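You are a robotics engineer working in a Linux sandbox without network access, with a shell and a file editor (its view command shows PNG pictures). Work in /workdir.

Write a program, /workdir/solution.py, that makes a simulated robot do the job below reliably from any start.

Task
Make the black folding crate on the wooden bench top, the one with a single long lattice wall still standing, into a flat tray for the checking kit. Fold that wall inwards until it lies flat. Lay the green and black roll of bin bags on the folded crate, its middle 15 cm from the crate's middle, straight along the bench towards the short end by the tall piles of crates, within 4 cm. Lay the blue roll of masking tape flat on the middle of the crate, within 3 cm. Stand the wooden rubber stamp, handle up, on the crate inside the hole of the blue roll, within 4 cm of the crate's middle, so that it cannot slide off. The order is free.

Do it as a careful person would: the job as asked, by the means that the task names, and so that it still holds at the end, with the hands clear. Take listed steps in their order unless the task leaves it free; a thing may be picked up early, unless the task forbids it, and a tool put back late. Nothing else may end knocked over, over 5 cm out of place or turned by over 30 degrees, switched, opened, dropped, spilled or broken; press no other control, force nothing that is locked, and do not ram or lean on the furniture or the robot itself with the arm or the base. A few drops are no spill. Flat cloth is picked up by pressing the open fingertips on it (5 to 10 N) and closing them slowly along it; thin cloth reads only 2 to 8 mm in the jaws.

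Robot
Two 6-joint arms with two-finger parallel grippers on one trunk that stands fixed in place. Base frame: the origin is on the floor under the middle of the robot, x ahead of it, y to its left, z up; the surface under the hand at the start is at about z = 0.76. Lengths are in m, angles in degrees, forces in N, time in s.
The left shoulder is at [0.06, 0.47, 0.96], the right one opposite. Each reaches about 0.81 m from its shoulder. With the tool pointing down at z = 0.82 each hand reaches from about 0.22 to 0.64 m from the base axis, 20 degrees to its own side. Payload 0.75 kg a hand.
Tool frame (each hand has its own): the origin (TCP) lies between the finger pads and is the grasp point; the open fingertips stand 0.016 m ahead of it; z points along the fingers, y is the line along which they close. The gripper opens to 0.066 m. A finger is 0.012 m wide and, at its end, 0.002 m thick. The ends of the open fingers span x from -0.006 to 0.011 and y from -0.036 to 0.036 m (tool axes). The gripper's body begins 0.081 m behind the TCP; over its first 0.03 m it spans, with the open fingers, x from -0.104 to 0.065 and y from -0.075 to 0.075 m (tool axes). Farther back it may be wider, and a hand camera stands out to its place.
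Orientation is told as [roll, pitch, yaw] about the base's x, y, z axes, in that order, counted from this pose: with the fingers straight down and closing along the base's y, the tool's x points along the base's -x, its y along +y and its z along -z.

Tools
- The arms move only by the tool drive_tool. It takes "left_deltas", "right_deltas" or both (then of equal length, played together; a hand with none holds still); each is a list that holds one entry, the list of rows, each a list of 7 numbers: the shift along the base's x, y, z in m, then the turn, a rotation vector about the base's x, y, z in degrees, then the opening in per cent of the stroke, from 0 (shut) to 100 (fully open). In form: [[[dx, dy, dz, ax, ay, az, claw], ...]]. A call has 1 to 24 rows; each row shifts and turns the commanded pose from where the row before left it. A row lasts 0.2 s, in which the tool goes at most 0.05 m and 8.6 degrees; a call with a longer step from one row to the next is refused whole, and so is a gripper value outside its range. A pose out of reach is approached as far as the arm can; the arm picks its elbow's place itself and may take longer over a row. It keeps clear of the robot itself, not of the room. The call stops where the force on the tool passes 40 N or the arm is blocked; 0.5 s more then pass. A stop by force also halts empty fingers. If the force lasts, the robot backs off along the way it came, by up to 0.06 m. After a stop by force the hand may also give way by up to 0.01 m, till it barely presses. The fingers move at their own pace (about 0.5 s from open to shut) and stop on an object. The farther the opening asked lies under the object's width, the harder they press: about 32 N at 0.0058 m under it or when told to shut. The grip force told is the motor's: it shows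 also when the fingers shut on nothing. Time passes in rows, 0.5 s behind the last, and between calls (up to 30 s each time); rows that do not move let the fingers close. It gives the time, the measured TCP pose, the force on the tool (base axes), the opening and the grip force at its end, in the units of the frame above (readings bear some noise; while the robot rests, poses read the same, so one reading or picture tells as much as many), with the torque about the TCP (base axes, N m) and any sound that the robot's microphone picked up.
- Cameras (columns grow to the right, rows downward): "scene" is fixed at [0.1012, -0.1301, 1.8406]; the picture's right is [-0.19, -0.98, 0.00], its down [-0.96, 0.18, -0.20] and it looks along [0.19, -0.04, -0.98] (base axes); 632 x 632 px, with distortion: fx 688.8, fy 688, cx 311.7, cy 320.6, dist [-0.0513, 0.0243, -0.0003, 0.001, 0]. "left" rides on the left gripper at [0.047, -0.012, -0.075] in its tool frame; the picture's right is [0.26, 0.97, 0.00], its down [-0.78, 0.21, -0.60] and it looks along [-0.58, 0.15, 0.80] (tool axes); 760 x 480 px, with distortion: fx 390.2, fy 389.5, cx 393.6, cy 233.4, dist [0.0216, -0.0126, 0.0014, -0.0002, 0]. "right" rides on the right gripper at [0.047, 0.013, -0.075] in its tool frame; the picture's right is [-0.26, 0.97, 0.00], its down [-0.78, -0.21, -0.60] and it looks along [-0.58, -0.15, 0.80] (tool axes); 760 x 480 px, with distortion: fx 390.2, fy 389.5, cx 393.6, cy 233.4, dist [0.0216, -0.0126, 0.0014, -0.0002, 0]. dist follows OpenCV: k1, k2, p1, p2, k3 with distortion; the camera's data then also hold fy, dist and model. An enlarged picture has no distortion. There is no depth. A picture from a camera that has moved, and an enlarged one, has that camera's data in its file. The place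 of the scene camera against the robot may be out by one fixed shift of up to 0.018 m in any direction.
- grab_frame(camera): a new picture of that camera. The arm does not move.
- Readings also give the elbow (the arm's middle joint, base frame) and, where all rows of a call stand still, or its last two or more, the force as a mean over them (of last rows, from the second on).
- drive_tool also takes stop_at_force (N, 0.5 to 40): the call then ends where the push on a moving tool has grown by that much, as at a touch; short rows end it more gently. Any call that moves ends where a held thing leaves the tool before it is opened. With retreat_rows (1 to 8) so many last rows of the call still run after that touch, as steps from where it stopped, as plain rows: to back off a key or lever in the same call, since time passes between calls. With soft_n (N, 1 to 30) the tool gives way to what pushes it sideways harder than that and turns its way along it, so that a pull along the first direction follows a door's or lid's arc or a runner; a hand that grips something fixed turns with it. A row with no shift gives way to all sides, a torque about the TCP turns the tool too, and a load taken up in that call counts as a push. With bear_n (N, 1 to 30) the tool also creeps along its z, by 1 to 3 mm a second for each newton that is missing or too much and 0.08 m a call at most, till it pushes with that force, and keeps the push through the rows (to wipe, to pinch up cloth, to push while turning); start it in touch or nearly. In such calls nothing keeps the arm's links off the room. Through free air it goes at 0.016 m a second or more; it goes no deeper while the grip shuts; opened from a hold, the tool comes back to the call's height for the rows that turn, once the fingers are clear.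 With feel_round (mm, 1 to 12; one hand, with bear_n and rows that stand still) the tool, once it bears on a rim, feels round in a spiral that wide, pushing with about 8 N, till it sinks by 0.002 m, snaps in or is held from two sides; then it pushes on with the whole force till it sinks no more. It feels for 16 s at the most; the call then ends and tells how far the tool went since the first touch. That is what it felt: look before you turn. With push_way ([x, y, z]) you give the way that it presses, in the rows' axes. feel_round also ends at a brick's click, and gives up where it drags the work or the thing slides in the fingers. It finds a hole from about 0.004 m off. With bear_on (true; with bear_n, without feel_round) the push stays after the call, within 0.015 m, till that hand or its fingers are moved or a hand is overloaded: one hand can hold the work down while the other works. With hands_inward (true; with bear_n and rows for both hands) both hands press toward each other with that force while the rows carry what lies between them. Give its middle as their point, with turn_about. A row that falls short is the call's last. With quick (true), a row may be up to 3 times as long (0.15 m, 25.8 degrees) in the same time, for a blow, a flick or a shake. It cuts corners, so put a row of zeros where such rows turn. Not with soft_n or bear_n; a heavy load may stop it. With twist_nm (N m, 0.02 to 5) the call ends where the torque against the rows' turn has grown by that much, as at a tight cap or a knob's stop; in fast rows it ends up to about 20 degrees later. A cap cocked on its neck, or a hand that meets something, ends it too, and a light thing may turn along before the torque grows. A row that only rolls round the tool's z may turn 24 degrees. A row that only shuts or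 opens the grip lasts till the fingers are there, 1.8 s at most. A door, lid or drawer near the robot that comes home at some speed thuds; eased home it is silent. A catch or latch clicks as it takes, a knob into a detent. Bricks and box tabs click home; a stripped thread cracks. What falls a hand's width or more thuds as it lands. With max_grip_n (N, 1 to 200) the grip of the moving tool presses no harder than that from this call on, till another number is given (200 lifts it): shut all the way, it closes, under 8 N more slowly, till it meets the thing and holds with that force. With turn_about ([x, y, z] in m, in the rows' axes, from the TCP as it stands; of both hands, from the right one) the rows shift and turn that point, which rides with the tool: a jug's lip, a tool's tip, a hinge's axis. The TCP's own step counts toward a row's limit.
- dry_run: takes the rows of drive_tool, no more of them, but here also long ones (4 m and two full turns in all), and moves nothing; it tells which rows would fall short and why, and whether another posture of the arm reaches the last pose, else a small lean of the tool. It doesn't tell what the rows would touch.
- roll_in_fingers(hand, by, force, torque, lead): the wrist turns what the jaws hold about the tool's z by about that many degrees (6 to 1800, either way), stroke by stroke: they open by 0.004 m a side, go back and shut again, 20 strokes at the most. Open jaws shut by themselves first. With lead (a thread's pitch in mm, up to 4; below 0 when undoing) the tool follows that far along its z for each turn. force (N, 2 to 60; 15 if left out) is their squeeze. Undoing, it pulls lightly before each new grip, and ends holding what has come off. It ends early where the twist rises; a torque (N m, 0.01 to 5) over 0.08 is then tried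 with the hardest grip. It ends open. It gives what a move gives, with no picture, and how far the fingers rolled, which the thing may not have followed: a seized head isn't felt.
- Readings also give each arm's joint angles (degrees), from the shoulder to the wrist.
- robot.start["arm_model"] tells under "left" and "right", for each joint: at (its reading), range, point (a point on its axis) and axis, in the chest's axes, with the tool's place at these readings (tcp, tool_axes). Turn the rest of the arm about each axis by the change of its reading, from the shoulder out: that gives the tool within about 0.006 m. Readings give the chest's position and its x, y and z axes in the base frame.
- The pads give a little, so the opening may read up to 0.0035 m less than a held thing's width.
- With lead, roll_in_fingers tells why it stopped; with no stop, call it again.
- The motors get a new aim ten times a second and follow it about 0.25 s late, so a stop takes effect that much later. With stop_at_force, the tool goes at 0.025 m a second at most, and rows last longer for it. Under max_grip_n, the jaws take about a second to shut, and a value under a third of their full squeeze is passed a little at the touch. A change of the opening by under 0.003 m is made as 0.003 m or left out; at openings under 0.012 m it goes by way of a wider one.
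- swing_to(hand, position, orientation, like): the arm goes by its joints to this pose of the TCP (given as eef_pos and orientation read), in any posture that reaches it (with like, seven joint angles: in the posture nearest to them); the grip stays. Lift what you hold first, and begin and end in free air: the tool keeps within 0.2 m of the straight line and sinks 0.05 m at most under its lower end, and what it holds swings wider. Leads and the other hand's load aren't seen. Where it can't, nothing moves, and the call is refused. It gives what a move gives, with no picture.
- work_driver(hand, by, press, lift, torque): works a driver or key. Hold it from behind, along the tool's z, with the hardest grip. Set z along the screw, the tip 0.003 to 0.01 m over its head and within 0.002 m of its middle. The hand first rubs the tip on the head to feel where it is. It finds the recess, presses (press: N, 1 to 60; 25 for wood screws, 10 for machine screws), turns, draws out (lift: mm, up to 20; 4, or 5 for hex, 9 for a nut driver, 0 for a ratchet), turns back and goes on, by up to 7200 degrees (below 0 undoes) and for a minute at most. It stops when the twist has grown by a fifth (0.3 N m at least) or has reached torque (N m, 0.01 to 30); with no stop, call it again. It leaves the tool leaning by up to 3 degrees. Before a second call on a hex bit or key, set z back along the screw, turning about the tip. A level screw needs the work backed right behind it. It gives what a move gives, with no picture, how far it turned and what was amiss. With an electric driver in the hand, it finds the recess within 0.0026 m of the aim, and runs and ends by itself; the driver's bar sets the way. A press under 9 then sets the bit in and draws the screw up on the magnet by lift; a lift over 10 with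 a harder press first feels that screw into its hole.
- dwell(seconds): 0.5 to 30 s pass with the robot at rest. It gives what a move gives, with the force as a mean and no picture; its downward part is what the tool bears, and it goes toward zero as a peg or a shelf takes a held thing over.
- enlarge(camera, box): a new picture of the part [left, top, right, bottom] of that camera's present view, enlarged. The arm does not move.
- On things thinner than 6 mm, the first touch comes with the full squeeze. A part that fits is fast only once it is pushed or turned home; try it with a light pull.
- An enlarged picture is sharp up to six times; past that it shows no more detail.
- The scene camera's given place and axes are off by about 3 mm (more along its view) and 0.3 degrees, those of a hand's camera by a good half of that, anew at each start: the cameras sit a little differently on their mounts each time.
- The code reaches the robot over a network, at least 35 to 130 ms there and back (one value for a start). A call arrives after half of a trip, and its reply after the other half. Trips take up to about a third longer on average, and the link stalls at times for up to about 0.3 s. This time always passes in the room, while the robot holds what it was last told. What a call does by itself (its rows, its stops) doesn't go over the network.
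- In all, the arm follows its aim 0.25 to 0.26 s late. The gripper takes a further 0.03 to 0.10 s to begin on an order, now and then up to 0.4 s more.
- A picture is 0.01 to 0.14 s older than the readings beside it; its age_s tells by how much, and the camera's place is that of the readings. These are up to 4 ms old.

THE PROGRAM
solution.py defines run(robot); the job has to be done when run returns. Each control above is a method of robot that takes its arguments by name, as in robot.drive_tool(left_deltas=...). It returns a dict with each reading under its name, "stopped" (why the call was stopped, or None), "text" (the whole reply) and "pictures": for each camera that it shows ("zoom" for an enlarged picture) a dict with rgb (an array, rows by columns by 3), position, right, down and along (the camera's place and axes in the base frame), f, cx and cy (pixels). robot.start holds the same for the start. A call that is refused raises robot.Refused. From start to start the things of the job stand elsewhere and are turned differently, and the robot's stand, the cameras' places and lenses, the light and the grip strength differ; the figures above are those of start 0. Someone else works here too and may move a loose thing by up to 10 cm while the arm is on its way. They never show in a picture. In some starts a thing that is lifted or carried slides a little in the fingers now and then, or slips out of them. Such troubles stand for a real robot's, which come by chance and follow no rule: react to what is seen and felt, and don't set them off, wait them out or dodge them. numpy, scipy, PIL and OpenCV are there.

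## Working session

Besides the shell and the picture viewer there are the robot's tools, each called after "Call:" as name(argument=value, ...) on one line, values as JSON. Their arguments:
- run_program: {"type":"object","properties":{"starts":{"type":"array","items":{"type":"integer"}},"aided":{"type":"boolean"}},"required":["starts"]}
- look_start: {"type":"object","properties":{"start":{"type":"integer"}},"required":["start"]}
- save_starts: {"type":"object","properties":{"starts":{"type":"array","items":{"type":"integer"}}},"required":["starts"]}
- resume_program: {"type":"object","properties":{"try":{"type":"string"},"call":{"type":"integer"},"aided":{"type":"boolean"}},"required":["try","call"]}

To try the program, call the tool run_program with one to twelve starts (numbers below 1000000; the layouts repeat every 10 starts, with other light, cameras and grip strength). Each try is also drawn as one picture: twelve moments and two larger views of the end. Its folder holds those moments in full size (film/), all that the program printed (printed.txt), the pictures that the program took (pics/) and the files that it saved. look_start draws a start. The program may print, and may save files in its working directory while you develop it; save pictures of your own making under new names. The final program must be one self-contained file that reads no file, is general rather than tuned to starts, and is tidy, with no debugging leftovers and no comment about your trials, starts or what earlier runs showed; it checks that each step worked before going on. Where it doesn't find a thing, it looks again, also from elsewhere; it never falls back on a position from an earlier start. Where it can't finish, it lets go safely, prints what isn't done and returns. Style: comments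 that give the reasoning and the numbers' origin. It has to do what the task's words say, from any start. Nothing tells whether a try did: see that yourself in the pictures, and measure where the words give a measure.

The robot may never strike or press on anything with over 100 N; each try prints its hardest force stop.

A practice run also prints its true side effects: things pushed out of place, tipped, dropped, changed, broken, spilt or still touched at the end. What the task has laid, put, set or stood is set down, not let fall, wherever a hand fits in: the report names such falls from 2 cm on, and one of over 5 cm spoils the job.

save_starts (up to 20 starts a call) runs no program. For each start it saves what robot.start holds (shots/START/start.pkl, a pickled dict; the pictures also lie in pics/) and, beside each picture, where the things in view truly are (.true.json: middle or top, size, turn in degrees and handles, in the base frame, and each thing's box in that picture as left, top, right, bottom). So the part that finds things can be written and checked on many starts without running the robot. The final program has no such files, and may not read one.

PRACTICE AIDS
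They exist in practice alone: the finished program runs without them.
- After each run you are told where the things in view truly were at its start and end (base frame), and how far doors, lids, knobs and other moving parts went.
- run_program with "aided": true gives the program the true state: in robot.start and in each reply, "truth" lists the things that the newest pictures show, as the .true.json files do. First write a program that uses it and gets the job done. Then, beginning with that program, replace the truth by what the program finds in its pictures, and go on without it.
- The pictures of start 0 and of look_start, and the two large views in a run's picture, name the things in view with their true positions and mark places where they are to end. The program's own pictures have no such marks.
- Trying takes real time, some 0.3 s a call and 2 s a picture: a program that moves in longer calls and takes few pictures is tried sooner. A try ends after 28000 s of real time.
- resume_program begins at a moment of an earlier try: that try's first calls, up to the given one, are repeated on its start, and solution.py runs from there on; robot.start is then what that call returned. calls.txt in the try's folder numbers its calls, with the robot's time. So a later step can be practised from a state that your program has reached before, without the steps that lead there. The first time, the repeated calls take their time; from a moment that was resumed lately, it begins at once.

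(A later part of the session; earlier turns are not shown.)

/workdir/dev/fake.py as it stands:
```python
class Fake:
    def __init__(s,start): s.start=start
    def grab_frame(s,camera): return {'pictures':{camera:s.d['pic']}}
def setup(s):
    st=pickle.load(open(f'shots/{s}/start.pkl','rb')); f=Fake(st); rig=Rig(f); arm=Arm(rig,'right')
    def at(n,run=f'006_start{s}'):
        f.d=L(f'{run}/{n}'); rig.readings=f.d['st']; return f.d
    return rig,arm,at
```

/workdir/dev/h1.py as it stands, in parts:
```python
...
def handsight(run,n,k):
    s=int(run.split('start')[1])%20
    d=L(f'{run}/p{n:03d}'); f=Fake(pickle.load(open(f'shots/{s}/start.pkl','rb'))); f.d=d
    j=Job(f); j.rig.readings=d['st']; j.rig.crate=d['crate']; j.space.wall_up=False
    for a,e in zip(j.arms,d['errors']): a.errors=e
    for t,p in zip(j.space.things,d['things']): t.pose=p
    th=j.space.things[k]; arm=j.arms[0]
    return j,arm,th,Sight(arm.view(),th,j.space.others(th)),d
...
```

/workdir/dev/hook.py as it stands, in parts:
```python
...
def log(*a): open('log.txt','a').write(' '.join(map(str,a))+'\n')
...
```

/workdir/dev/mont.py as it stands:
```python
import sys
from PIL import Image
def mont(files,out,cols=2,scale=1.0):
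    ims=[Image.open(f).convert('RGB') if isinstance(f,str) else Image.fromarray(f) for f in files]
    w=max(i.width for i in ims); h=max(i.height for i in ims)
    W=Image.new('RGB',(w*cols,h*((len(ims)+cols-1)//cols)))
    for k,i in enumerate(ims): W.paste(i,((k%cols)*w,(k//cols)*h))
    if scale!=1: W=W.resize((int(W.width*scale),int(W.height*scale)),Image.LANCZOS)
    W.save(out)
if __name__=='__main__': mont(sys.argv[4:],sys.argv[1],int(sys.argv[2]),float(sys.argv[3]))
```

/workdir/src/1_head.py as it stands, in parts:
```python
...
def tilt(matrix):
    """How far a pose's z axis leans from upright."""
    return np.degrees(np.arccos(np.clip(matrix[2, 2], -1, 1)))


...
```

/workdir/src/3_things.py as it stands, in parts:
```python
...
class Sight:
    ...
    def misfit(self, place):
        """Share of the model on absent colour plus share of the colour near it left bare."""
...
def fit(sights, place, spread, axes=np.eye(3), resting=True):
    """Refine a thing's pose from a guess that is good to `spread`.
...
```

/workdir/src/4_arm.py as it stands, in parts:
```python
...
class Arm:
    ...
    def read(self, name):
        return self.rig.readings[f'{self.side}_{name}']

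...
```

```bash
cd /workdir; cat dev/h1.py; python dev/h1.py 030_start102 1 49 53 2>&1 | tail -5
```

```text
exec(open('dev/data.py').read()); exec(open('dev/fake.py').read())
def handsight(run,n,k):
    s=int(run.split('start')[1])%20
    d=L(f'{run}/p{n:03d}'); f=Fake(pickle.load(open(f'shots/{s}/start.pkl','rb'))); f.d=d
    j=Job(f); j.rig.readings=d['st']; j.rig.crate=d['crate']; j.space.wall_up=False
    for a,e in zip(j.arms,d['errors']): a.errors=e
    for t,p in zip(j.space.things,d['things']): t.pose=p
    th=j.space.things[k]; arm=j.arms[0]
    return j,arm,th,Sight(arm.view(),th,j.space.others(th)),d
if __name__=='__main__':
    run=sys.argv[1]; k=int(sys.argv[2]); ims=[]
    for n in map(int,sys.argv[3:]):
        j,arm,th,s,d=handsight(run,n,k)
        ims+=[s.view.rgb,draw(s,th.pose)]
    for i,im in enumerate(ims): cv2.imwrite(f'/tmp/h{i}.png',im[...,::-1])
    os.system('python3 dev/mont.py /tmp/h.png 4 0.5 '+' '.join(f'/tmp/h{i}.png' for i in range(len(ims))))
```

View /tmp/h.png

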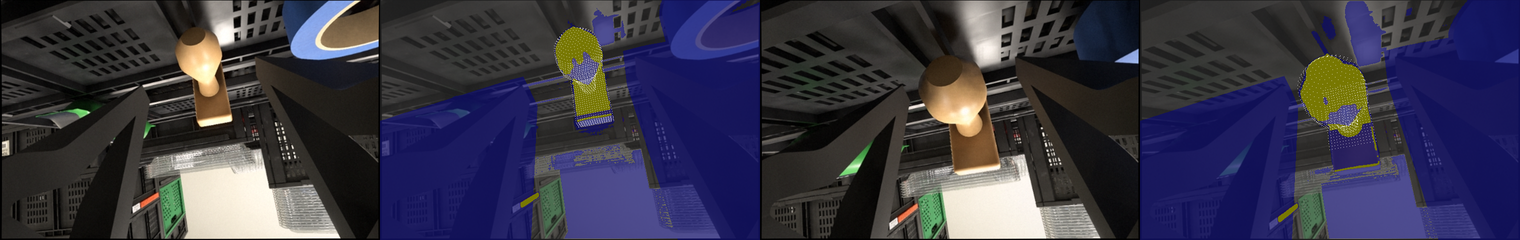

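```bash
cd /workdir && cat > dev/t13.py <<'E'
exec(open('dev/h1.py').read().split("if __name__")[0])
import glob,re
from multiprocessing import Pool
NAMES={'roll':0,'rubb':1,'mask':2}
jobs=[]
for lg in sorted(glob.glob('runs/0[123]*/log.txt')):
    run=lg.split('/')[1]; k=None; c=0
    if int(run[:3])<13: continue
    for l in open(lg):
        m=re.match(r"  plan cpu \S+ (\w{4}).*\('(\w+)'",l)
        if m: k=NAMES[m[1]] if m[2]=='right' else None
        m=re.match(r'    #(\d+) rest .*tilt (\d+)\)$',l)
        if m and k is not None and int(m[2])>10 and c<16: jobs.append((run,int(m[1]),k,int(m[2]))); c+=1
def one(a):
    run,n,k,t=a
    j,arm,th,s,d=handsight(run,n,k)
    if th.pose is None or tilt(th.pose)<1: return None
    out=[k,abs(tilt(th.pose)-t)]
    for lean in (5,2,1):
        p=fit([s],th.pose,(0.01,0.01,0.003,lean,lean,10)); out+=[abs(tilt(p)-t),s.misfit(p)]
    return out
with Pool(2) as P: R=np.array([r for r in P.map(one,jobs) if r])
np.set_printoptions(precision=2,suppress=True,linewidth=150)
for k in range(3):
    r=R[R[:,0]==k]
    if len(r): print(k,len(r),'prior, (tilt err, misfit) x lean 5,2,1\n',np.percentile(r[:,1:],[50,90,100],axis=0))
E
timeout 550 python dev/t13.py 2>&1 | tail -14
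```

```text
0 4 prior, (tilt err, misfit) x lean 5,2,1
 [[0.47 0.49 0.   0.4  0.   0.44 0.  ]
 [2.16 0.82 0.01 1.67 0.01 1.99 0.01]
 [2.77 0.85 0.01 2.09 0.01 2.53 0.01]]
1 36 prior, (tilt err, misfit) x lean 5,2,1
 [[ 3.23  3.09  0.    2.9   0.01  3.24  0.01]
 [ 6.84  8.94  0.11  6.13  0.12  6.54  0.12]
 [ 8.92 17.42  0.22  9.35  0.42  8.3   0.22]]
2 12 prior, (tilt err, misfit) x lean 5,2,1
 [[0.7  0.68 0.   0.75 0.   0.74 0.  ]
 [1.59 1.07 0.   1.4  0.   1.54 0.  ]
 [4.71 1.15 0.   2.6  0.   3.81 0.  ]]
```

```bash
cd /workdir && wc -l src/*.py
```

```text
   93 src/1_head.py
  155 src/2_crate.py
  334 src/3_things.py
  244 src/4_arm.py
  167 src/5_plan.py
  495 src/6_job.py
 1488 total
```

```bash
cd /workdir && cat src/6_job.py
```

```text
# ----------------------------------------------------------------- the job

# The tall piles of crates stand off the bench's end on the robot's right.
BAGS_SPOT = np.array([0, -0.15])
TOUCH = 20      # N; on the way down joint friction alone shifts the reading by up to 15 N


class Job:
    def __init__(self, robot):
        self.rig = Rig(robot)
        self.arms = [Arm(self.rig, 'right'), Arm(self.rig, 'left')]
        self.bags, self.stamp, self.tape = Bags(), Stamp(), Tape()
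        self.space = Space([self.bags, self.stamp, self.tape])
        self.crate_found = False
        self.failed = []        # tool poses at which a grasp did not work
        self.unlaid = set()     # things that left the hand without being set down
        self.missed = []        # things that a hand did not find as reckoned
        self.evicted = None     # a thing taken from its goal to make room for another
        self.troubles = 0

    # Looking

    def slots(self):
        return FAR_SLOTS if self.space.wall_up else np.vstack([FAR_SLOTS, NEAR_SLOTS])

    def scene_view(self, zoom_on=None):
        """The scene camera's picture, whole or enlarged round some points."""
        robot = self.rig.robot
        if zoom_on is None:
            view = View(robot.grab_frame(camera='scene')['pictures']['scene'])
        else:
            whole = View(robot.start['pictures']['scene'])
            pixels = whole.project(apply(self.rig.crate, zoom_on))[0].clip(0, whole.rgb.shape[1::-1])
            box = [*map(int, pixels.min(axis=0)), *map(int, pixels.max(axis=0))]
            view = View(robot.enlarge(camera='scene', box=box)['pictures']['zoom'])
        view.pose = inv(self.rig.crate) @ view.pose
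        return view

    def place_crate(self, view, slots, reach, lifts, yaws):
        """Put the crate where a view shows its slots. Gives those, or None if too few."""
        before = view.pose
        _, matched = register(view, slots, np.zeros(3), reach, lifts, yaws)
        # The things hide about 25 of the far wall's 112 slots; chance matches 20 at most.
        if (matched[:, 0] > 0).sum() < 40:
            return None
        self.rig.crate = self.rig.crate @ before @ inv(view.pose)
        return matched

    def find_crate(self):
        """Search the bench: the whole picture first, then enlarged parts of it."""
        for y, heading in itertools.product((None, 0, -0.25, 0.25), (0, -12, 12, -24, 24)):
            self.rig.crate = NOMINAL_CRATE @ pose((0, y or 0, 0), turn(heading * Z))
            view = self.scene_view(None if y is None else grid((-0.3, 0.3), (-0.45, 0.45), [WALL_TOP]))
            if self.place_crate(view, FAR_SLOTS, 0.2, spaced(-0.03, 0.03, 0.015), spaced(-6, 6, 0.75)) is not None:
                return
        raise Trouble('The crate is not to be seen')

    def survey(self):
        """Take the arms out of the way and see how everything stands."""
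        self.clear_view()
        if not self.crate_found:
            self.find_crate()
        view = self.scene_view(grid((-0.24, 0.24), (-0.34, 0.34), [WALL_TOP]))
        # The crate's height is taken once; after that it can only slide.
        matched = self.place_crate(view, np.vstack([FAR_SLOTS, NEAR_SLOTS]), 0.06,
                                   [0] if self.crate_found else spaced(-0.01, 0.01, 0.005), spaced(-5, 5, 0.5))
        self.crate_found = matched is not None
        if matched is None:
            raise Trouble('The crate is not where it was')
        # The near wall's slots fall on their flat places only when it lies flat.
        self.space.wall_up = bool((matched[:, 0] < 0).sum() < 50)
        views = [view]
        doubtful, self.missed = self.missed + self.locate_all(views), []
        # From above, a tape that rides on the stamp looks much like one that lies flat.
        if self.tape.pose is not None and norm(self.tape.pose[:2, 3]) < 0.09:
            doubtful.insert(0, self.tape)
        if doubtful and self.arms[0].sightings:
            for y in (0, -0.17, 0.17):
                target = doubtful[0].pose[:3, 3] if doubtful[0].pose is not None else np.array([0.05, y, WALL_TOP])
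                views.append(self.side_view(target))
                self.locate_all(views)
                if doubtful[0].pose is not None:
                    break

    def locate_all(self, views):
        """Find the things, the stamp last as the others may hide it. Gives the doubtful ones."""
        found, doubtful = [], []
        for thing in (self.tape, self.bags, self.stamp):
            misfit, place = locate(thing, views, found)
            if misfit > 0.35:
                place = None
            elif thing is self.tape and place[2, 2] < 0:
                place = place @ pose(rotation=DOWN)     # both its faces are alike
            thing.pose = place
            if place is not None:
                found.append(thing)
            if place is None or misfit > 0.08 or tilt(place) > 1:
                doubtful.append(thing)
        return doubtful

    def viewpoints(self, arm, heights):
        """Poses from which a hand can look at the crate, in easy reach and well clear."""
        tools = np.array([pose(place, hand_axes(heading, lean)) for *place, heading, lean in grid(
            spaced(-0.2, 0.1, 0.05), spaced(-0.35, 0.35, 0.05), heights, range(-100, 101, 20), (0, 15))])
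        return tools[np.isfinite(arm.effort(tools, 0.55))]

    def side_view(self, target):
        """Look at a point with the right hand's camera, slantwise from 0.2 m."""
        arm = self.arms[0]
        tools = self.viewpoints(arm, (0.17, 0.2))
        # The fingers leave the upper half of the picture free.
        aim = apply(inv(arm.mount), np.array([-0.07, 0, 0.11]))
        local = (inv(tools @ arm.mount) @ np.append(target, 1))[:, :3]
        for tool in tools[np.argsort(norm(local - aim, axis=1) + 0.005 * arm.effort(tools))]:
            if self.space.hand_gap(tool, STROKE) > 0.03:
                self.travel(arm, tool, STROKE)
                return arm.sight_slots(self.slots())
        raise Trouble('There is no place to look from')

    def calibrate(self, arm):
        """Sight the slots in several headings, each from where the most of them show."""
        tools = self.viewpoints(arm, (0.24, 0.29))
        lens = arm.view()
        slots = np.array([slot for slot in self.slots() if self.space.gaps(slot[None] + 0.02 * Z)[1] > 0.02])
        frame = arm.pose
        counts = []
        for tool in tools:
            pixels, depth = lens.project(apply(frame @ inv(tool), slots))
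            counts.append(((lens.lookup(lens.covered, pixels, 1) == 0) & (depth > 0.1) & (depth < 0.42)).sum())
        headings = np.degrees(np.arctan2(-tools[:, 0, 1], tools[:, 1, 1])) * -np.sign(arm.shoulder[1])
        for low, high in ((-70, -10), (-10, 30), (30, 70), (70, 110)):
            for index in np.argsort(counts)[::-1]:
                if low < headings[index] < high and self.space.hand_gap(tools[index], STROKE) > 0.03:
                    self.travel(arm, tools[index], STROKE)
                    arm.sight_slots(self.slots())
                    break
        if len(arm.sightings) < 2:
            arm.sightings.clear()
            raise Trouble(f"The {arm.side} hand's camera does not make out the crate")

    # Moving the empty hand

    def travel(self, arm, target, opening):
        """Bring a hand to its work, once the other arm is out of its way."""
        self.park(*(other for other in self.arms if other is not arm))
        self.go(arm, target, opening)

    def go(self, arm, target, opening):
        corners = self.space.way(arm, target, max(opening, arm.opening))
        if corners is None:
            raise Trouble(f'The {arm.side} hand has no free way')
        arm.opening = opening
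        for corner in corners:
            # Sag and friction let a long step end over 1 cm low, so it is aimed high at first.
            if norm(corner[:2, 3] - arm.pose[:2, 3]) > 0.1 and corner[2, 3] < 0.2:
                arm.move(shifted(corner, 0.035 * Z), within=0.03)
            arm.move(corner, within=0.008)

    def park(self, arm):
        target = inv(self.rig.crate) @ shifted(arm.parking, arm.errors[6:])
        if norm(difference(arm.pose, target)[0]) > 0.03:
            try:
                self.go(arm, target, STROKE)
            except Trouble:
                # Straight moves are stuck. A swing may sink by 5 cm, so it begins well up.
                arm.step_to(shifted(arm.pose, max(0.27 - arm.pose[2, 3], 0) * Z), 0.012)
                if arm.pose[2, 3] < 0.22:
                    raise
                arm.swing(target)

    def clear_view(self):
        for arm in self.arms:
            self.park(arm)

    def withdraw(self, arm):
        """Straight up: the soft arm rises late, so a slanting way out would drag the thing."""
        if arm.pose[2, 3] < 0.17:
            arm.step_to(shifted(arm.pose, (0.19 - arm.pose[2, 3]) * Z), 0.012)

    # Folding the wall

    def fold(self):
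        """Turn the wall out of its catch in the jaws, then let it down on one finger."""
        arm = self.arms[0]
        upright = hand_axes(90)
        # At this lean a fingertip fits under the flat wall and the other stays 15 mm over it.
        leaning = turn(38 * Y) @ upright

        def under_edge(y, angle, depth):
            """The open hand, its lower finger reaching `depth` past the wall's free edge."""
            edge = HINGE + y * Y + turn(-angle * Y) @ (WALL_LENGTH * X)
            return pose(edge + leaning @ (0, STROKE / 2, depth - TIP), leaning)

        def clear_of_wall(y):
            return shifted(under_edge(y, 4, 0.024), 0.03 * X)

        # The finger ends up in the gap, so it has to keep between the end walls.
        y = max((-0.05, -0.08, 0, 0.04, 0.08), key=lambda y: min(0.03, *(
            self.space.gaps(apply(shifted(clear_of_wall(y), up * Z), hand_points(STROKE)))[1].min()
            for up in (0, 0.025, 0.05))))
        hinge = HINGE + y * Y
        # Closing jaws draw the crate to their middle. Aimed 3 mm beyond the wall's,
        # they draw it away from the robot's base plate, which may be only 1 cm off.
        grasp = pose(hinge + (0.003 - WALL_THICKNESS / 2, 0, WALL_LENGTH - 0.031), upright)
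        self.travel(arm, backed(grasp, 0.075), STROKE)
        arm.move(grasp, 0.015, 0.0015, stop_at_force=TOUCH)
        arm.set_opening(0)
        if abs(arm.width - WALL_THICKNESS) > 0.006:
            raise Trouble('The jaws did not close on the wall')
        # A plain push slides the light crate away before the catch gives;
        # bearing down on the wall keeps the crate where it is.
        arm.drive([(0 * Z, 0 * Z)] * 6 + [(0 * Z, 1.5 * Y)] * 12, bear_n=15, turn_about=hinge)
        arm.step_to(backed(arm.pose, 0.009), 0.005)
        rest = difference(arm.pose, pose(rotation=leaning))[1][1]
        if arm.drive([(0 * Z, rest / 9 * Y)] * 9, turn_about=hinge) or arm.lost_grip():
            raise Trouble('The wall does not turn')
        # Open so that the lower finger stays put: the wall now leans on it.
        for opening in np.linspace(WALL_THICKNESS, STROKE, 5)[1:]:
            shift = (opening - max(arm.opening, WALL_THICKNESS)) / 2 * leaning[:, 1]
            arm.opening = opening
            arm.drive([(shift / 2, 0 * Z)] * 2)
        # At 4 degrees the fingertip is midway between the floor and the flat wall.
        # Drawn out level from there, its slope lets the wall down without a bang.
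        for target, pace in ((under_edge(y, 48, 0.025), 0.008), (under_edge(y, 34, 0.025), 0.008),
                             (under_edge(y, 20, 0.028), 0.008), (under_edge(y, 10, 0.029), 0.005),
                             (under_edge(y, 4, 0.024), 0.002), (clear_of_wall(y), 0.0007)):
            if stopped := arm.step_to(target, pace):
                raise Trouble(f'The right hand {stopped}')
        self.withdraw(arm)

    # Moving a thing

    def goals(self, thing):
        """The poses in which the task lets a thing end, each with a cost."""
        if thing is self.bags:
            # Across the gap, so that it rests on both walls and clears the tape.
            spot, skews, ends = BAGS_SPOT, (0, -10, 10, -20, 20), (0, 180)
        elif thing is self.stamp:
            # Its block along the gap, which is then twice as wide as the block.
            spot, skews, ends = (0, 0), (0, -10, 10, -20, 20), (0, 180)
        else:
            spot, skews, ends = self.stamp.pose[:2, 3], [0], range(0, 360, 15)
        return [(thing.resting_at(*spot, turn((end + skew) * Z)), (skew / 12) ** 2)
                for end, skew in grid(ends, skews)]

    def in_place(self, thing):
        """With room to spare on the task's 3 and 4 cm, and the tape round the stamp."""
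        if thing.pose is None or thing in self.unlaid or tilt(thing.pose) > (20 if thing is self.bags else 6):
            return False
        x, y, z = thing.pose[:3, 3]
        if thing is self.bags:
            return norm((x, y) - BAGS_SPOT) < 0.025 and abs(thing.pose[0, 0]) > np.cos(np.radians(35))
        if thing is self.stamp:
            return norm((x, y)) < 0.015
        return (self.in_place(self.stamp) and norm((x, y)) < 0.022
                and norm((x, y) - self.stamp.pose[:2, 3]) < 0.01)

    def spots_aside(self, thing, rotation=np.eye(3)):
        """Free places on the flat walls, off the others' goals, the handier the cheaper."""
        spots = []
        sides = [0.105] if self.space.wall_up else [-0.105, 0.105]
        for x, y, heading in grid(sides, spaced(-0.2, 0.2, 0.04), range(0, 360, 30)):
            place = thing.resting_at(x, y, turn(heading * Z) @ rotation)
            points = apply(place, thing.points[::10])
            on_middle = thing is not self.stamp and norm(points[:, :2], axis=1).min() < 0.075
            on_spot = thing is not self.bags and (abs(points[:, :2] - BAGS_SPOT) < (0.13, 0.06)).all(axis=1).any()
            shift, swing = map(norm, difference(thing.pose, place))
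            elsewhere = shift > 0.02 or (swing > 20 and thing is not self.tape)
            if elsewhere and not on_middle and not on_spot and self.space.gaps(points, thing)[1].min() > 0.04:
                spots.append((place, 10 * shift + 15 * abs(y) + 10 * x))
        return spots

    def spots_for_righting(self, stamp):
        """Places for a fallen stamp, still on its side, from which it is easily stood up.

        With its handle towards the robot the wrist only has to nod, for which
        the hand needs 0.125 m of room before the robot's own plate.
        """
        fall = stamp.EDGEWISE * X if abs(stamp.pose[2, 1]) > abs(stamp.pose[2, 0]) else 90 * Y
        spots = self.spots_aside(stamp, turn(fall)) + self.spots_aside(stamp, turn(-fall))
        return [(place, cost + 60 * (1 + place[0, 2])) for place, cost in spots
                if (self.rig.crate @ place)[0, 3] > OWN_PLATE[0] + 0.125]

    def next_plan(self):
        """Take a thing to its goal if one can go; else clear the way, or get a better hold."""
        waiting = [thing for thing in self.space.others() if not self.in_place(thing)]
        ready = [thing for thing in waiting if thing is not self.tape or self.in_place(self.stamp)]
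        if self.space.wall_up:
            choices = [(thing, self.spots_aside) for thing in self.in_sweep()]
        else:
            # Too near to a waiting thing, or to its goal.
            crowding = [other for other in self.space.others() if any(
                other.clearance(apply(place, thing.points[::10]), other.pose).min() < 0.032
                for thing in ready if thing is not other for place in (thing.pose, self.goals(thing)[0][0]))
                and not (other is self.stamp and self.in_place(other))]
            choices = [(thing, self.goals) for thing in ready]
            choices += [(thing, self.spots_aside) for thing in crowding + ready]
            if self.stamp in ready and tilt(self.stamp.pose) > 30:
                choices.append((self.stamp, self.spots_for_righting))
        # An evicted thing that was brought straight back would only be in the way again.
        choices.sort(key=lambda choice: choice[0] is self.evicted)
        # Only when nothing is clear of everything may the fingers brush past something.
        for leeway, (thing, goals) in itertools.product((0, 0.005), choices):
            grips = list(thing.grips())
            if plan := make_plan(self.space, self.arms, thing, goals(thing), grips, leeway, self.failed):
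                if goals == self.goals:
                    self.evicted = None
                elif self.in_place(thing):
                    self.evicted = thing
                return plan
        self.unlaid.clear()
        raise Trouble('No thing can be taken where it lies')

    def in_sweep(self):
        """The things on which the wall would come down."""
        return [thing for thing in self.space.others()
                if apply(thing.pose, thing.points)[:, 0].min() < 0.005 - GAP_HALF_WIDTH]

    def look_again(self, arm, thing, limit):
        """Refine a resting thing's pose as this hand sees it. It must be about where it was."""
        sight = Sight(arm.view(), thing, self.space.others(thing))
        lean = 1 if tilt(thing.pose) < 1 else 5
        place = fit([sight], thing.pose, (0.01, 0.01, 0.003, lean, lean, 10))
        if sight.misfit(place) > 0.3 or norm(place[:3, 3] - thing.pose[:3, 3]) > limit:
            self.missed.append(thing)
            raise Trouble(f'The {thing.name} is not where it was')
        thing.pose = place
        return sight

    def take(self, plan):
        arm, thing = plan.arm, plan.thing
        self.travel(arm, reach_out(thing.pose @ plan.hold), plan.opening)
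        self.look_again(arm, thing, 0.015)
        arm.move(backed(thing.pose @ plan.hold, 0.05), 0.02, 0.006)
        self.look_again(arm, thing, 0.008)
        self.failed.append(thing.pose @ plan.hold)
        # No stop at a touch here: far out, friction alone swings the force reading by 30 N.
        arm.move(thing.pose @ plan.hold, 0.006, 0.004)
        self.look_again(arm, thing, 0.008)
        arm.move(thing.pose @ plan.hold, 0.006, 0.0025)
        arm.set_opening(0)
        # The pads give by up to 3.5 mm.
        if not -0.007 < arm.width - thing.width < 0.005:
            raise Trouble(f'The jaws did not close on the {thing.name}')
        self.failed.pop()

    def carry(self, plan):
        """Take the held thing along its route, watching it in the fingers, and set it down."""
        arm, thing = plan.arm, plan.thing

        def in_hand(sight, guess, swivel):
            # Between two flat pads it can only slide along them and swivel.
            tool = arm.pose
            place = fit([sight], tool @ guess, (0.01, 0.001, 0.015, 1, swivel, 1), tool[:3, :3], resting=False)
            return inv(tool) @ place

        def slid(seen):
            """Where it now sits in the hand, if that explains the picture clearly better."""
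            sight = Sight(arm.view(), thing, self.space.others(thing))
            best, misfit = None, sight.misfit(arm.pose @ seen)
            for swivel in (0.5, 15):
                now = in_hand(sight, seen, swivel)
                if sight.misfit(arm.pose @ now) < misfit - 0.05:
                    best, misfit = now, sight.misfit(arm.pose @ now)
            return best

        # Closing jaws shift a thing, so the hold is taken from a new picture.
        sight = self.look_again(arm, thing, 0.025)
        plan.hold = inv(thing.pose) @ arm.pose
        seen = in_hand(sight, inv(plan.hold), 0.5)
        slides = 0
        while plan.route:
            corner = plan.route[0]
            # A look every 7 cm; only the changes of height have to be exact.
            distance = norm(corner[:2, 3] - thing.pose[:2, 3])
            place = corner if distance < 0.09 else between(thing.pose, corner, 0.07 / distance)
            arm.move(place @ plan.hold, 0.012, 0.003 if distance < 0.012 else 0.008)
            if arm.lost_grip():
                raise Trouble(f'The {thing.name} slipped out')
            thing.pose = arm.pose @ inv(plan.hold)
            if slides < 6 and (now := slid(seen)) is not None:
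                # Only the change counts: the fit's own bias is the same in both pictures.
                plan.hold, seen, slides = plan.hold @ seen @ inv(now), now, slides + 1
                thing.pose = arm.pose @ inv(plan.hold)
                self.replan(plan)
            elif place is corner:
                plan.route.pop(0)
        if thing is self.tape:
            self.aim_from_above(plan, corner)
        self.set_down(plan)

    def aim_from_above(self, plan, place):
        """Bring the held tape truly to a pose, as the scene camera sees it.

        The hand may be 10 mm from its reckoned place, but the finger in the
        hole passes the stamp's handle by only 5 mm.
        """
        arm, thing = plan.arm, plan.thing
        view = self.scene_view(grid((-0.15, 0.15), (-0.15, 0.15), [0]) + place[:3, 3])
        for part in arm.outlines():
            view.cover(part)
        sight = Sight(view, thing, self.space.others(thing))
        seen = fit([sight], thing.pose, (0.01, 0.01, 0.001, 0.1, 0.1, 0.1), resting=False)
        if sight.misfit(seen) < 0.15 and norm(seen[:3, 3] - thing.pose[:3, 3]) < 0.025:
            plan.hold = inv(seen) @ arm.pose
            arm.move(place @ plan.hold, 0.008)

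    def replan(self, plan):
        """Find a new route for a held thing: to its goal if possible, else aside."""
        thing = plan.thing
        for goals in ([(plan.goal, 0)], self.spots_aside(thing), self.spots_aside(thing, thing.pose[:3, :3])):
            # It has to go down somewhere, even if the fingers then touch the crate lightly.
            if new := make_plan(self.space, [plan.arm], thing, goals, [(plan.hold, 0)], 0.006, held=True):
                plan.goal, plan.route, plan.release = new.goal, new.route, new.release
                return
        raise Trouble(f'The {thing.name} cannot be carried on')

    def set_down(self, plan):
        arm, tool = plan.arm, plan.goal @ plan.hold
        arm.move(shifted(tool, 0.006 * Z), 0.008, stop_at_force=TOUCH)
        if arm.lost_grip():
            raise Trouble(f'The {plan.thing.name} slipped out')
        # One step to 3 mm under the reckoned height: the soft arm (2.5 N/mm)
        # makes that a light touch. Asking again would only press harder.
        arm.step_to(shifted(tool, -0.003 * Z), 0.003)
        arm.set_opening(plan.release)
        plan.thing.pose = plan.goal
        self.withdraw(arm)

    def put_down_here(self, plan):
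        """Lower a held thing where it is, till it touches or must be resting."""
        place = plan.arm.pose @ inv(plan.hold)
        drop = place[2, 3] - plan.thing.resting_at(*place[:2, 3], place[:3, :3])[2, 3]
        plan.arm.step_to(shifted(plan.arm.pose, -(drop + 0.01) * Z), 0.004, stop_at_force=TOUCH)

    def back_off(self):
        """After trouble: let go and withdraw."""
        self.troubles += 1
        for arm in self.arms:
            # Trouble that keeps coming may lie in the calibration, so that is made anew.
            if self.troubles % 4 == 0:
                arm.sightings.clear()
            if arm.opening == 0:
                arm.set_opening(min(arm.width + 0.014, STROKE))
            self.withdraw(arm)

    # The whole

    def undone(self):
        steps = ['folding the wall'] * self.space.wall_up
        return steps + [f'placing the {thing.name}' for thing in self.space.things if not self.in_place(thing)]

    def advance(self):
        """See how things stand and do the one next thing. Tells whether all was in place."""
        self.survey()
        if not self.undone():
            return True
        if not self.arms[0].sightings:
            self.calibrate(self.arms[0])
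        elif self.space.wall_up and not self.in_sweep():
            self.fold()
        elif not (plan := self.next_plan()).arm.sightings:
            self.calibrate(plan.arm)
        else:
            self.take(plan)
            # Should it slip and happen to fall into place, it is still laid once more.
            self.unlaid.add(plan.thing)
            try:
                self.carry(plan)
                self.unlaid.remove(plan.thing)
            finally:
                if plan.arm.opening == 0 and not plan.arm.lost_grip():
                    self.put_down_here(plan)
        return False


def run(robot):
    job = Job(robot)

    def attempt(step):
        try:
            return step()
        except (Trouble, robot.Refused) as trouble:
            print(f'{trouble}.')
            with contextlib.suppress(Trouble, robot.Refused):
                job.back_off()
            return False

    # Six rounds do the job when all goes well; the rest are for mishaps.
    done = any(attempt(job.advance) for _ in range(24))
    if not done:
        attempt(job.survey)
    attempt(job.clear_view)
    undone = job.undone()
    print('Not done: ' + ', '.join(undone) if undone else 'The wall lies flat and the kit is in place.')
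```

```bash
cd /workdir && cat src/5_plan.py
```

```text
# ---------------------------------------------------------------- planning

def reach_out(target):
    """A pose short of a grasp, where the hand's camera has the thing in full view."""
    return target @ pose((0.03, 0, -0.075))


def worry(gap, least):
    """A cost for passing this near to something: none from 10 mm on."""
    return np.inf if gap < least else (max(0.01 - gap, 0) / 0.005) ** 2


class Space:
    """What a hand and its load must keep clear of."""

    def __init__(self, things):
        self.things, self.wall_up = things, True

    def others(self, thing=None):
        return [other for other in self.things if other is not thing and other.pose is not None]

    def gaps(self, points, but=None, leeway=0.0):
        """The points' distances from the fixed surroundings, and from the loose things."""
        boxes = np.vstack([FOLDED_CRATE, NEIGHBOURS + leeway * X] + [STANDING_WALL] * self.wall_up)
        loose = [other.clearance(points, other.pose) for other in self.others(but)]
        return clearance(points, boxes), np.min([np.full(len(points), 0.05)] + loose, axis=0)

    def hand_gap(self, tool, opening, but=None):
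        return np.min(self.gaps(apply(tool, hand_points(opening)), but))

    def opening_for(self, thing, place, tool, way, slacks, leeway):
        """The cost and the best opening for coming to a thing from `way`, or leaving that way."""
        options = []
        for slack in slacks:
            opening = min(thing.width + 2 * slack, STROKE)
            hand = hand_points(opening)
            # Far from the fingertips, a degree of error already makes millimetres.
            pad = np.tile(np.where(hand[:, 2] < -0.06, 0.005, 0), 4) - leeway
            points = np.vstack([apply(tool, hand) + distance * way for distance in (0, 0.015, 0.035, 0.06)])
            fixed, loose = (gap - pad for gap in self.gaps(points, thing))
            # The thing itself may be brushed by the fingers' flanks, but not by their tips.
            own = thing.clearance(points, place) + np.tile(np.where(hand[:, 2] < 0, 0.006, 0), 4) + leeway
            cost = worry(fixed.min(), 0.002) + 2 * worry(loose.min(), 0.003) + worry(own.min(), 0.003)
            options.append((cost, opening))
        return min(options)

    def route(self, thing, start, goal, hold):
        """Poses that take a held thing to just over its goal, as low as will pass; or None.

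        The thing stays low so that a slip does it no harm, and rises only
        where something is in its way.
        """
        body = thing.points[::5]
        hand = apply(hold, hand_points(thing.width))

        def free(place):
            # A thing may well lie close to the neighbouring crates; it just must not meet them.
            load, fingers = self.gaps(apply(place, body), thing, 0.018), self.gaps(apply(place, hand), thing)
            # The soft arm may sink by 14 mm on a level move, and a loose thing is easily upset.
            return min(load[0].min() - 0.014, load[1].min() - 0.021, np.min(fingers) - 0.008) >= 0

        def at_height(place, height):
            return shifted(place, (height - place[2, 3]) * Z)

        path = sweep(start, goal, 0.016)
        heights = [next((height for height in np.arange(place[2, 3], 0.25, 0.004)
                         if free(at_height(place, height))), None) for place in path]
        if None in heights:
            return None
        low, high = max(heights[:2]), max(heights)
        rise = next((k - 1 for k, height in enumerate(heights) if height > low + 0.008), 0)
        corners = [at_height(start, high)] if rise == 0 else [
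            at_height(start, low + 0.004), at_height(path[rise], low + 0.004), at_height(path[rise], high)]
        corners.append(at_height(goal, high))

        def gaps_along(end, top):
            return np.array([np.min(self.gaps(apply(place, body), thing), axis=1)
                             for place in sweep(end, top, 0.008)])

        # Going down and going up, it must not take another thing along.
        if gaps_along(goal, corners[-1])[:, 1].min() < 0.005:
            return None
        # The fine aiming takes seconds, so it is done from no more than 4 cm up.
        if high > goal[2, 3] + 0.045:
            corners.append(shifted(goal, 0.04 * Z))
        # A ring that lies askew round the stamp comes free only along its own axis.
        for slant in (0 * Z, start[:3, 2] * (1, 1, 0)):
            top = shifted(corners[0], slant * (corners[0][2, 3] - start[2, 3]))
            gaps = gaps_along(start, top)
            if (gaps >= np.minimum(0.003, gaps[0] - 0.002)).all():
                return [top] + corners[1:]
        return None

    def way(self, arm, target, opening):
        """Poses that take an empty hand to a target clear of everything; or None."""
        start = arm.pose
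        least = min(0.02, self.hand_gap(start, opening) - 0.002, self.hand_gap(target, opening) - 0.002)

        def raised(tool, height):
            tool = shifted(tool, max(height - tool[2, 3], 0) * Z)
            while norm(wrist := arm.stretch(tool)) > WRIST_REACH:
                tool = shifted(tool, -0.01 * (wrist * (1, 1, 0)) @ arm.rig.crate[:3, :3] / norm(wrist[:2]))
            return tool

        # The shortest turn may run a joint to its end; by way of an untwisted wrist it does not.
        x, y, _ = arm.stretch(start) + arm.stretch(target)
        easy = pose((start[:3, 3] + target[:3, 3]) / 2, hand_axes(np.degrees(np.arctan2(y, x))))
        ways = [[start, target]] + [[start, *(raised(tool, height) for tool in tools), target]
                                    for tools in ((start, target), (start, easy, target))
                                    for height in (0.17, 0.22, 0.27, 0.32)]
        for corners in sorted(ways, key=lambda corners: not arm.can_follow(corners)):
            if all(self.hand_gap(tool, opening) >= least for tool in path_through(corners)):
                return corners[1:]
        return None


class Plan:
    """How one arm takes one thing to a goal. `hold` is the tool's pose in the thing's frame."""

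    def __init__(self, arm, thing, hold, goal, route, opening, release):
        self.arm, self.thing, self.hold, self.goal = arm, thing, hold, goal
        self.route, self.opening, self.release = route, opening, release


def make_plan(space, arms, thing, goals, grips, leeway, failed=(), held=False):
    """The cheapest feasible choice of arm, grip and goal, or None.

    Goals and grips come as (pose, cost). Reach is cheap to judge, so it sorts
    the choices; the clearances are then worked out for the best ones only.
    """
    if not goals:
        return None
    (goals, goal_costs), (holds, grip_costs) = (map(np.array, zip(*pairs)) for pairs in (goals, grips))
    takes, puts = thing.pose @ holds, goals[:, None] @ holds
    turning = np.array([norm(difference(thing.pose, goal)[1]) for goal in goals])
    for tool in failed:
        grip_costs = grip_costs + 6 * (norm((takes - tool)[:, :3] * (1, 1, 1, 20), axis=(1, 2)) < 0.8)
    # An arm that has yet to be calibrated is brought in only where it clearly pays.
    costs = np.array([(0 if held else arm.effort(takes)) + arm.effort(puts) + grip_costs + 5 * (not arm.sightings)
                      + (goal_costs + (turning / 60) ** 2)[:, None] for arm in arms])
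    openings, best, best_cost, tried = {}, None, np.inf, 0
    for index in np.argsort(costs, axis=None):
        which, goal, grip = np.unravel_index(index, costs.shape)
        arm, cost = arms[which], costs[which, goal, grip]
        if cost >= best_cost or tried > 400:
            break
        if grip not in openings:
            openings[grip] = (0, 0) if held else space.opening_for(
                thing, thing.pose, takes[grip], -takes[grip, :3, 2], (0.013, 0.006), leeway)
        cost += openings[grip][0]
        if cost >= best_cost:
            continue
        tried += 1
        if not arm.can_follow([shifted(tool, 0.02 * Z) for tool in (takes[grip], puts[goal, grip])]):
            continue
        leaving, release = space.opening_for(thing, goals[goal], puts[goal, grip], Z, (0.01, 0.005), leeway)
        cost += leaving
        if cost >= best_cost - 0.3:
            continue
        route = space.route(thing, thing.pose, goals[goal], holds[grip])
        if route is None:
            tried += 10
        elif arm.can_follow(np.array(route) @ holds[grip], WRIST_REACH + 0.012):
            best, best_cost = Plan(arm, thing, holds[grip], goals[goal], route, openings[grip][1], release), cost
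    return best
```

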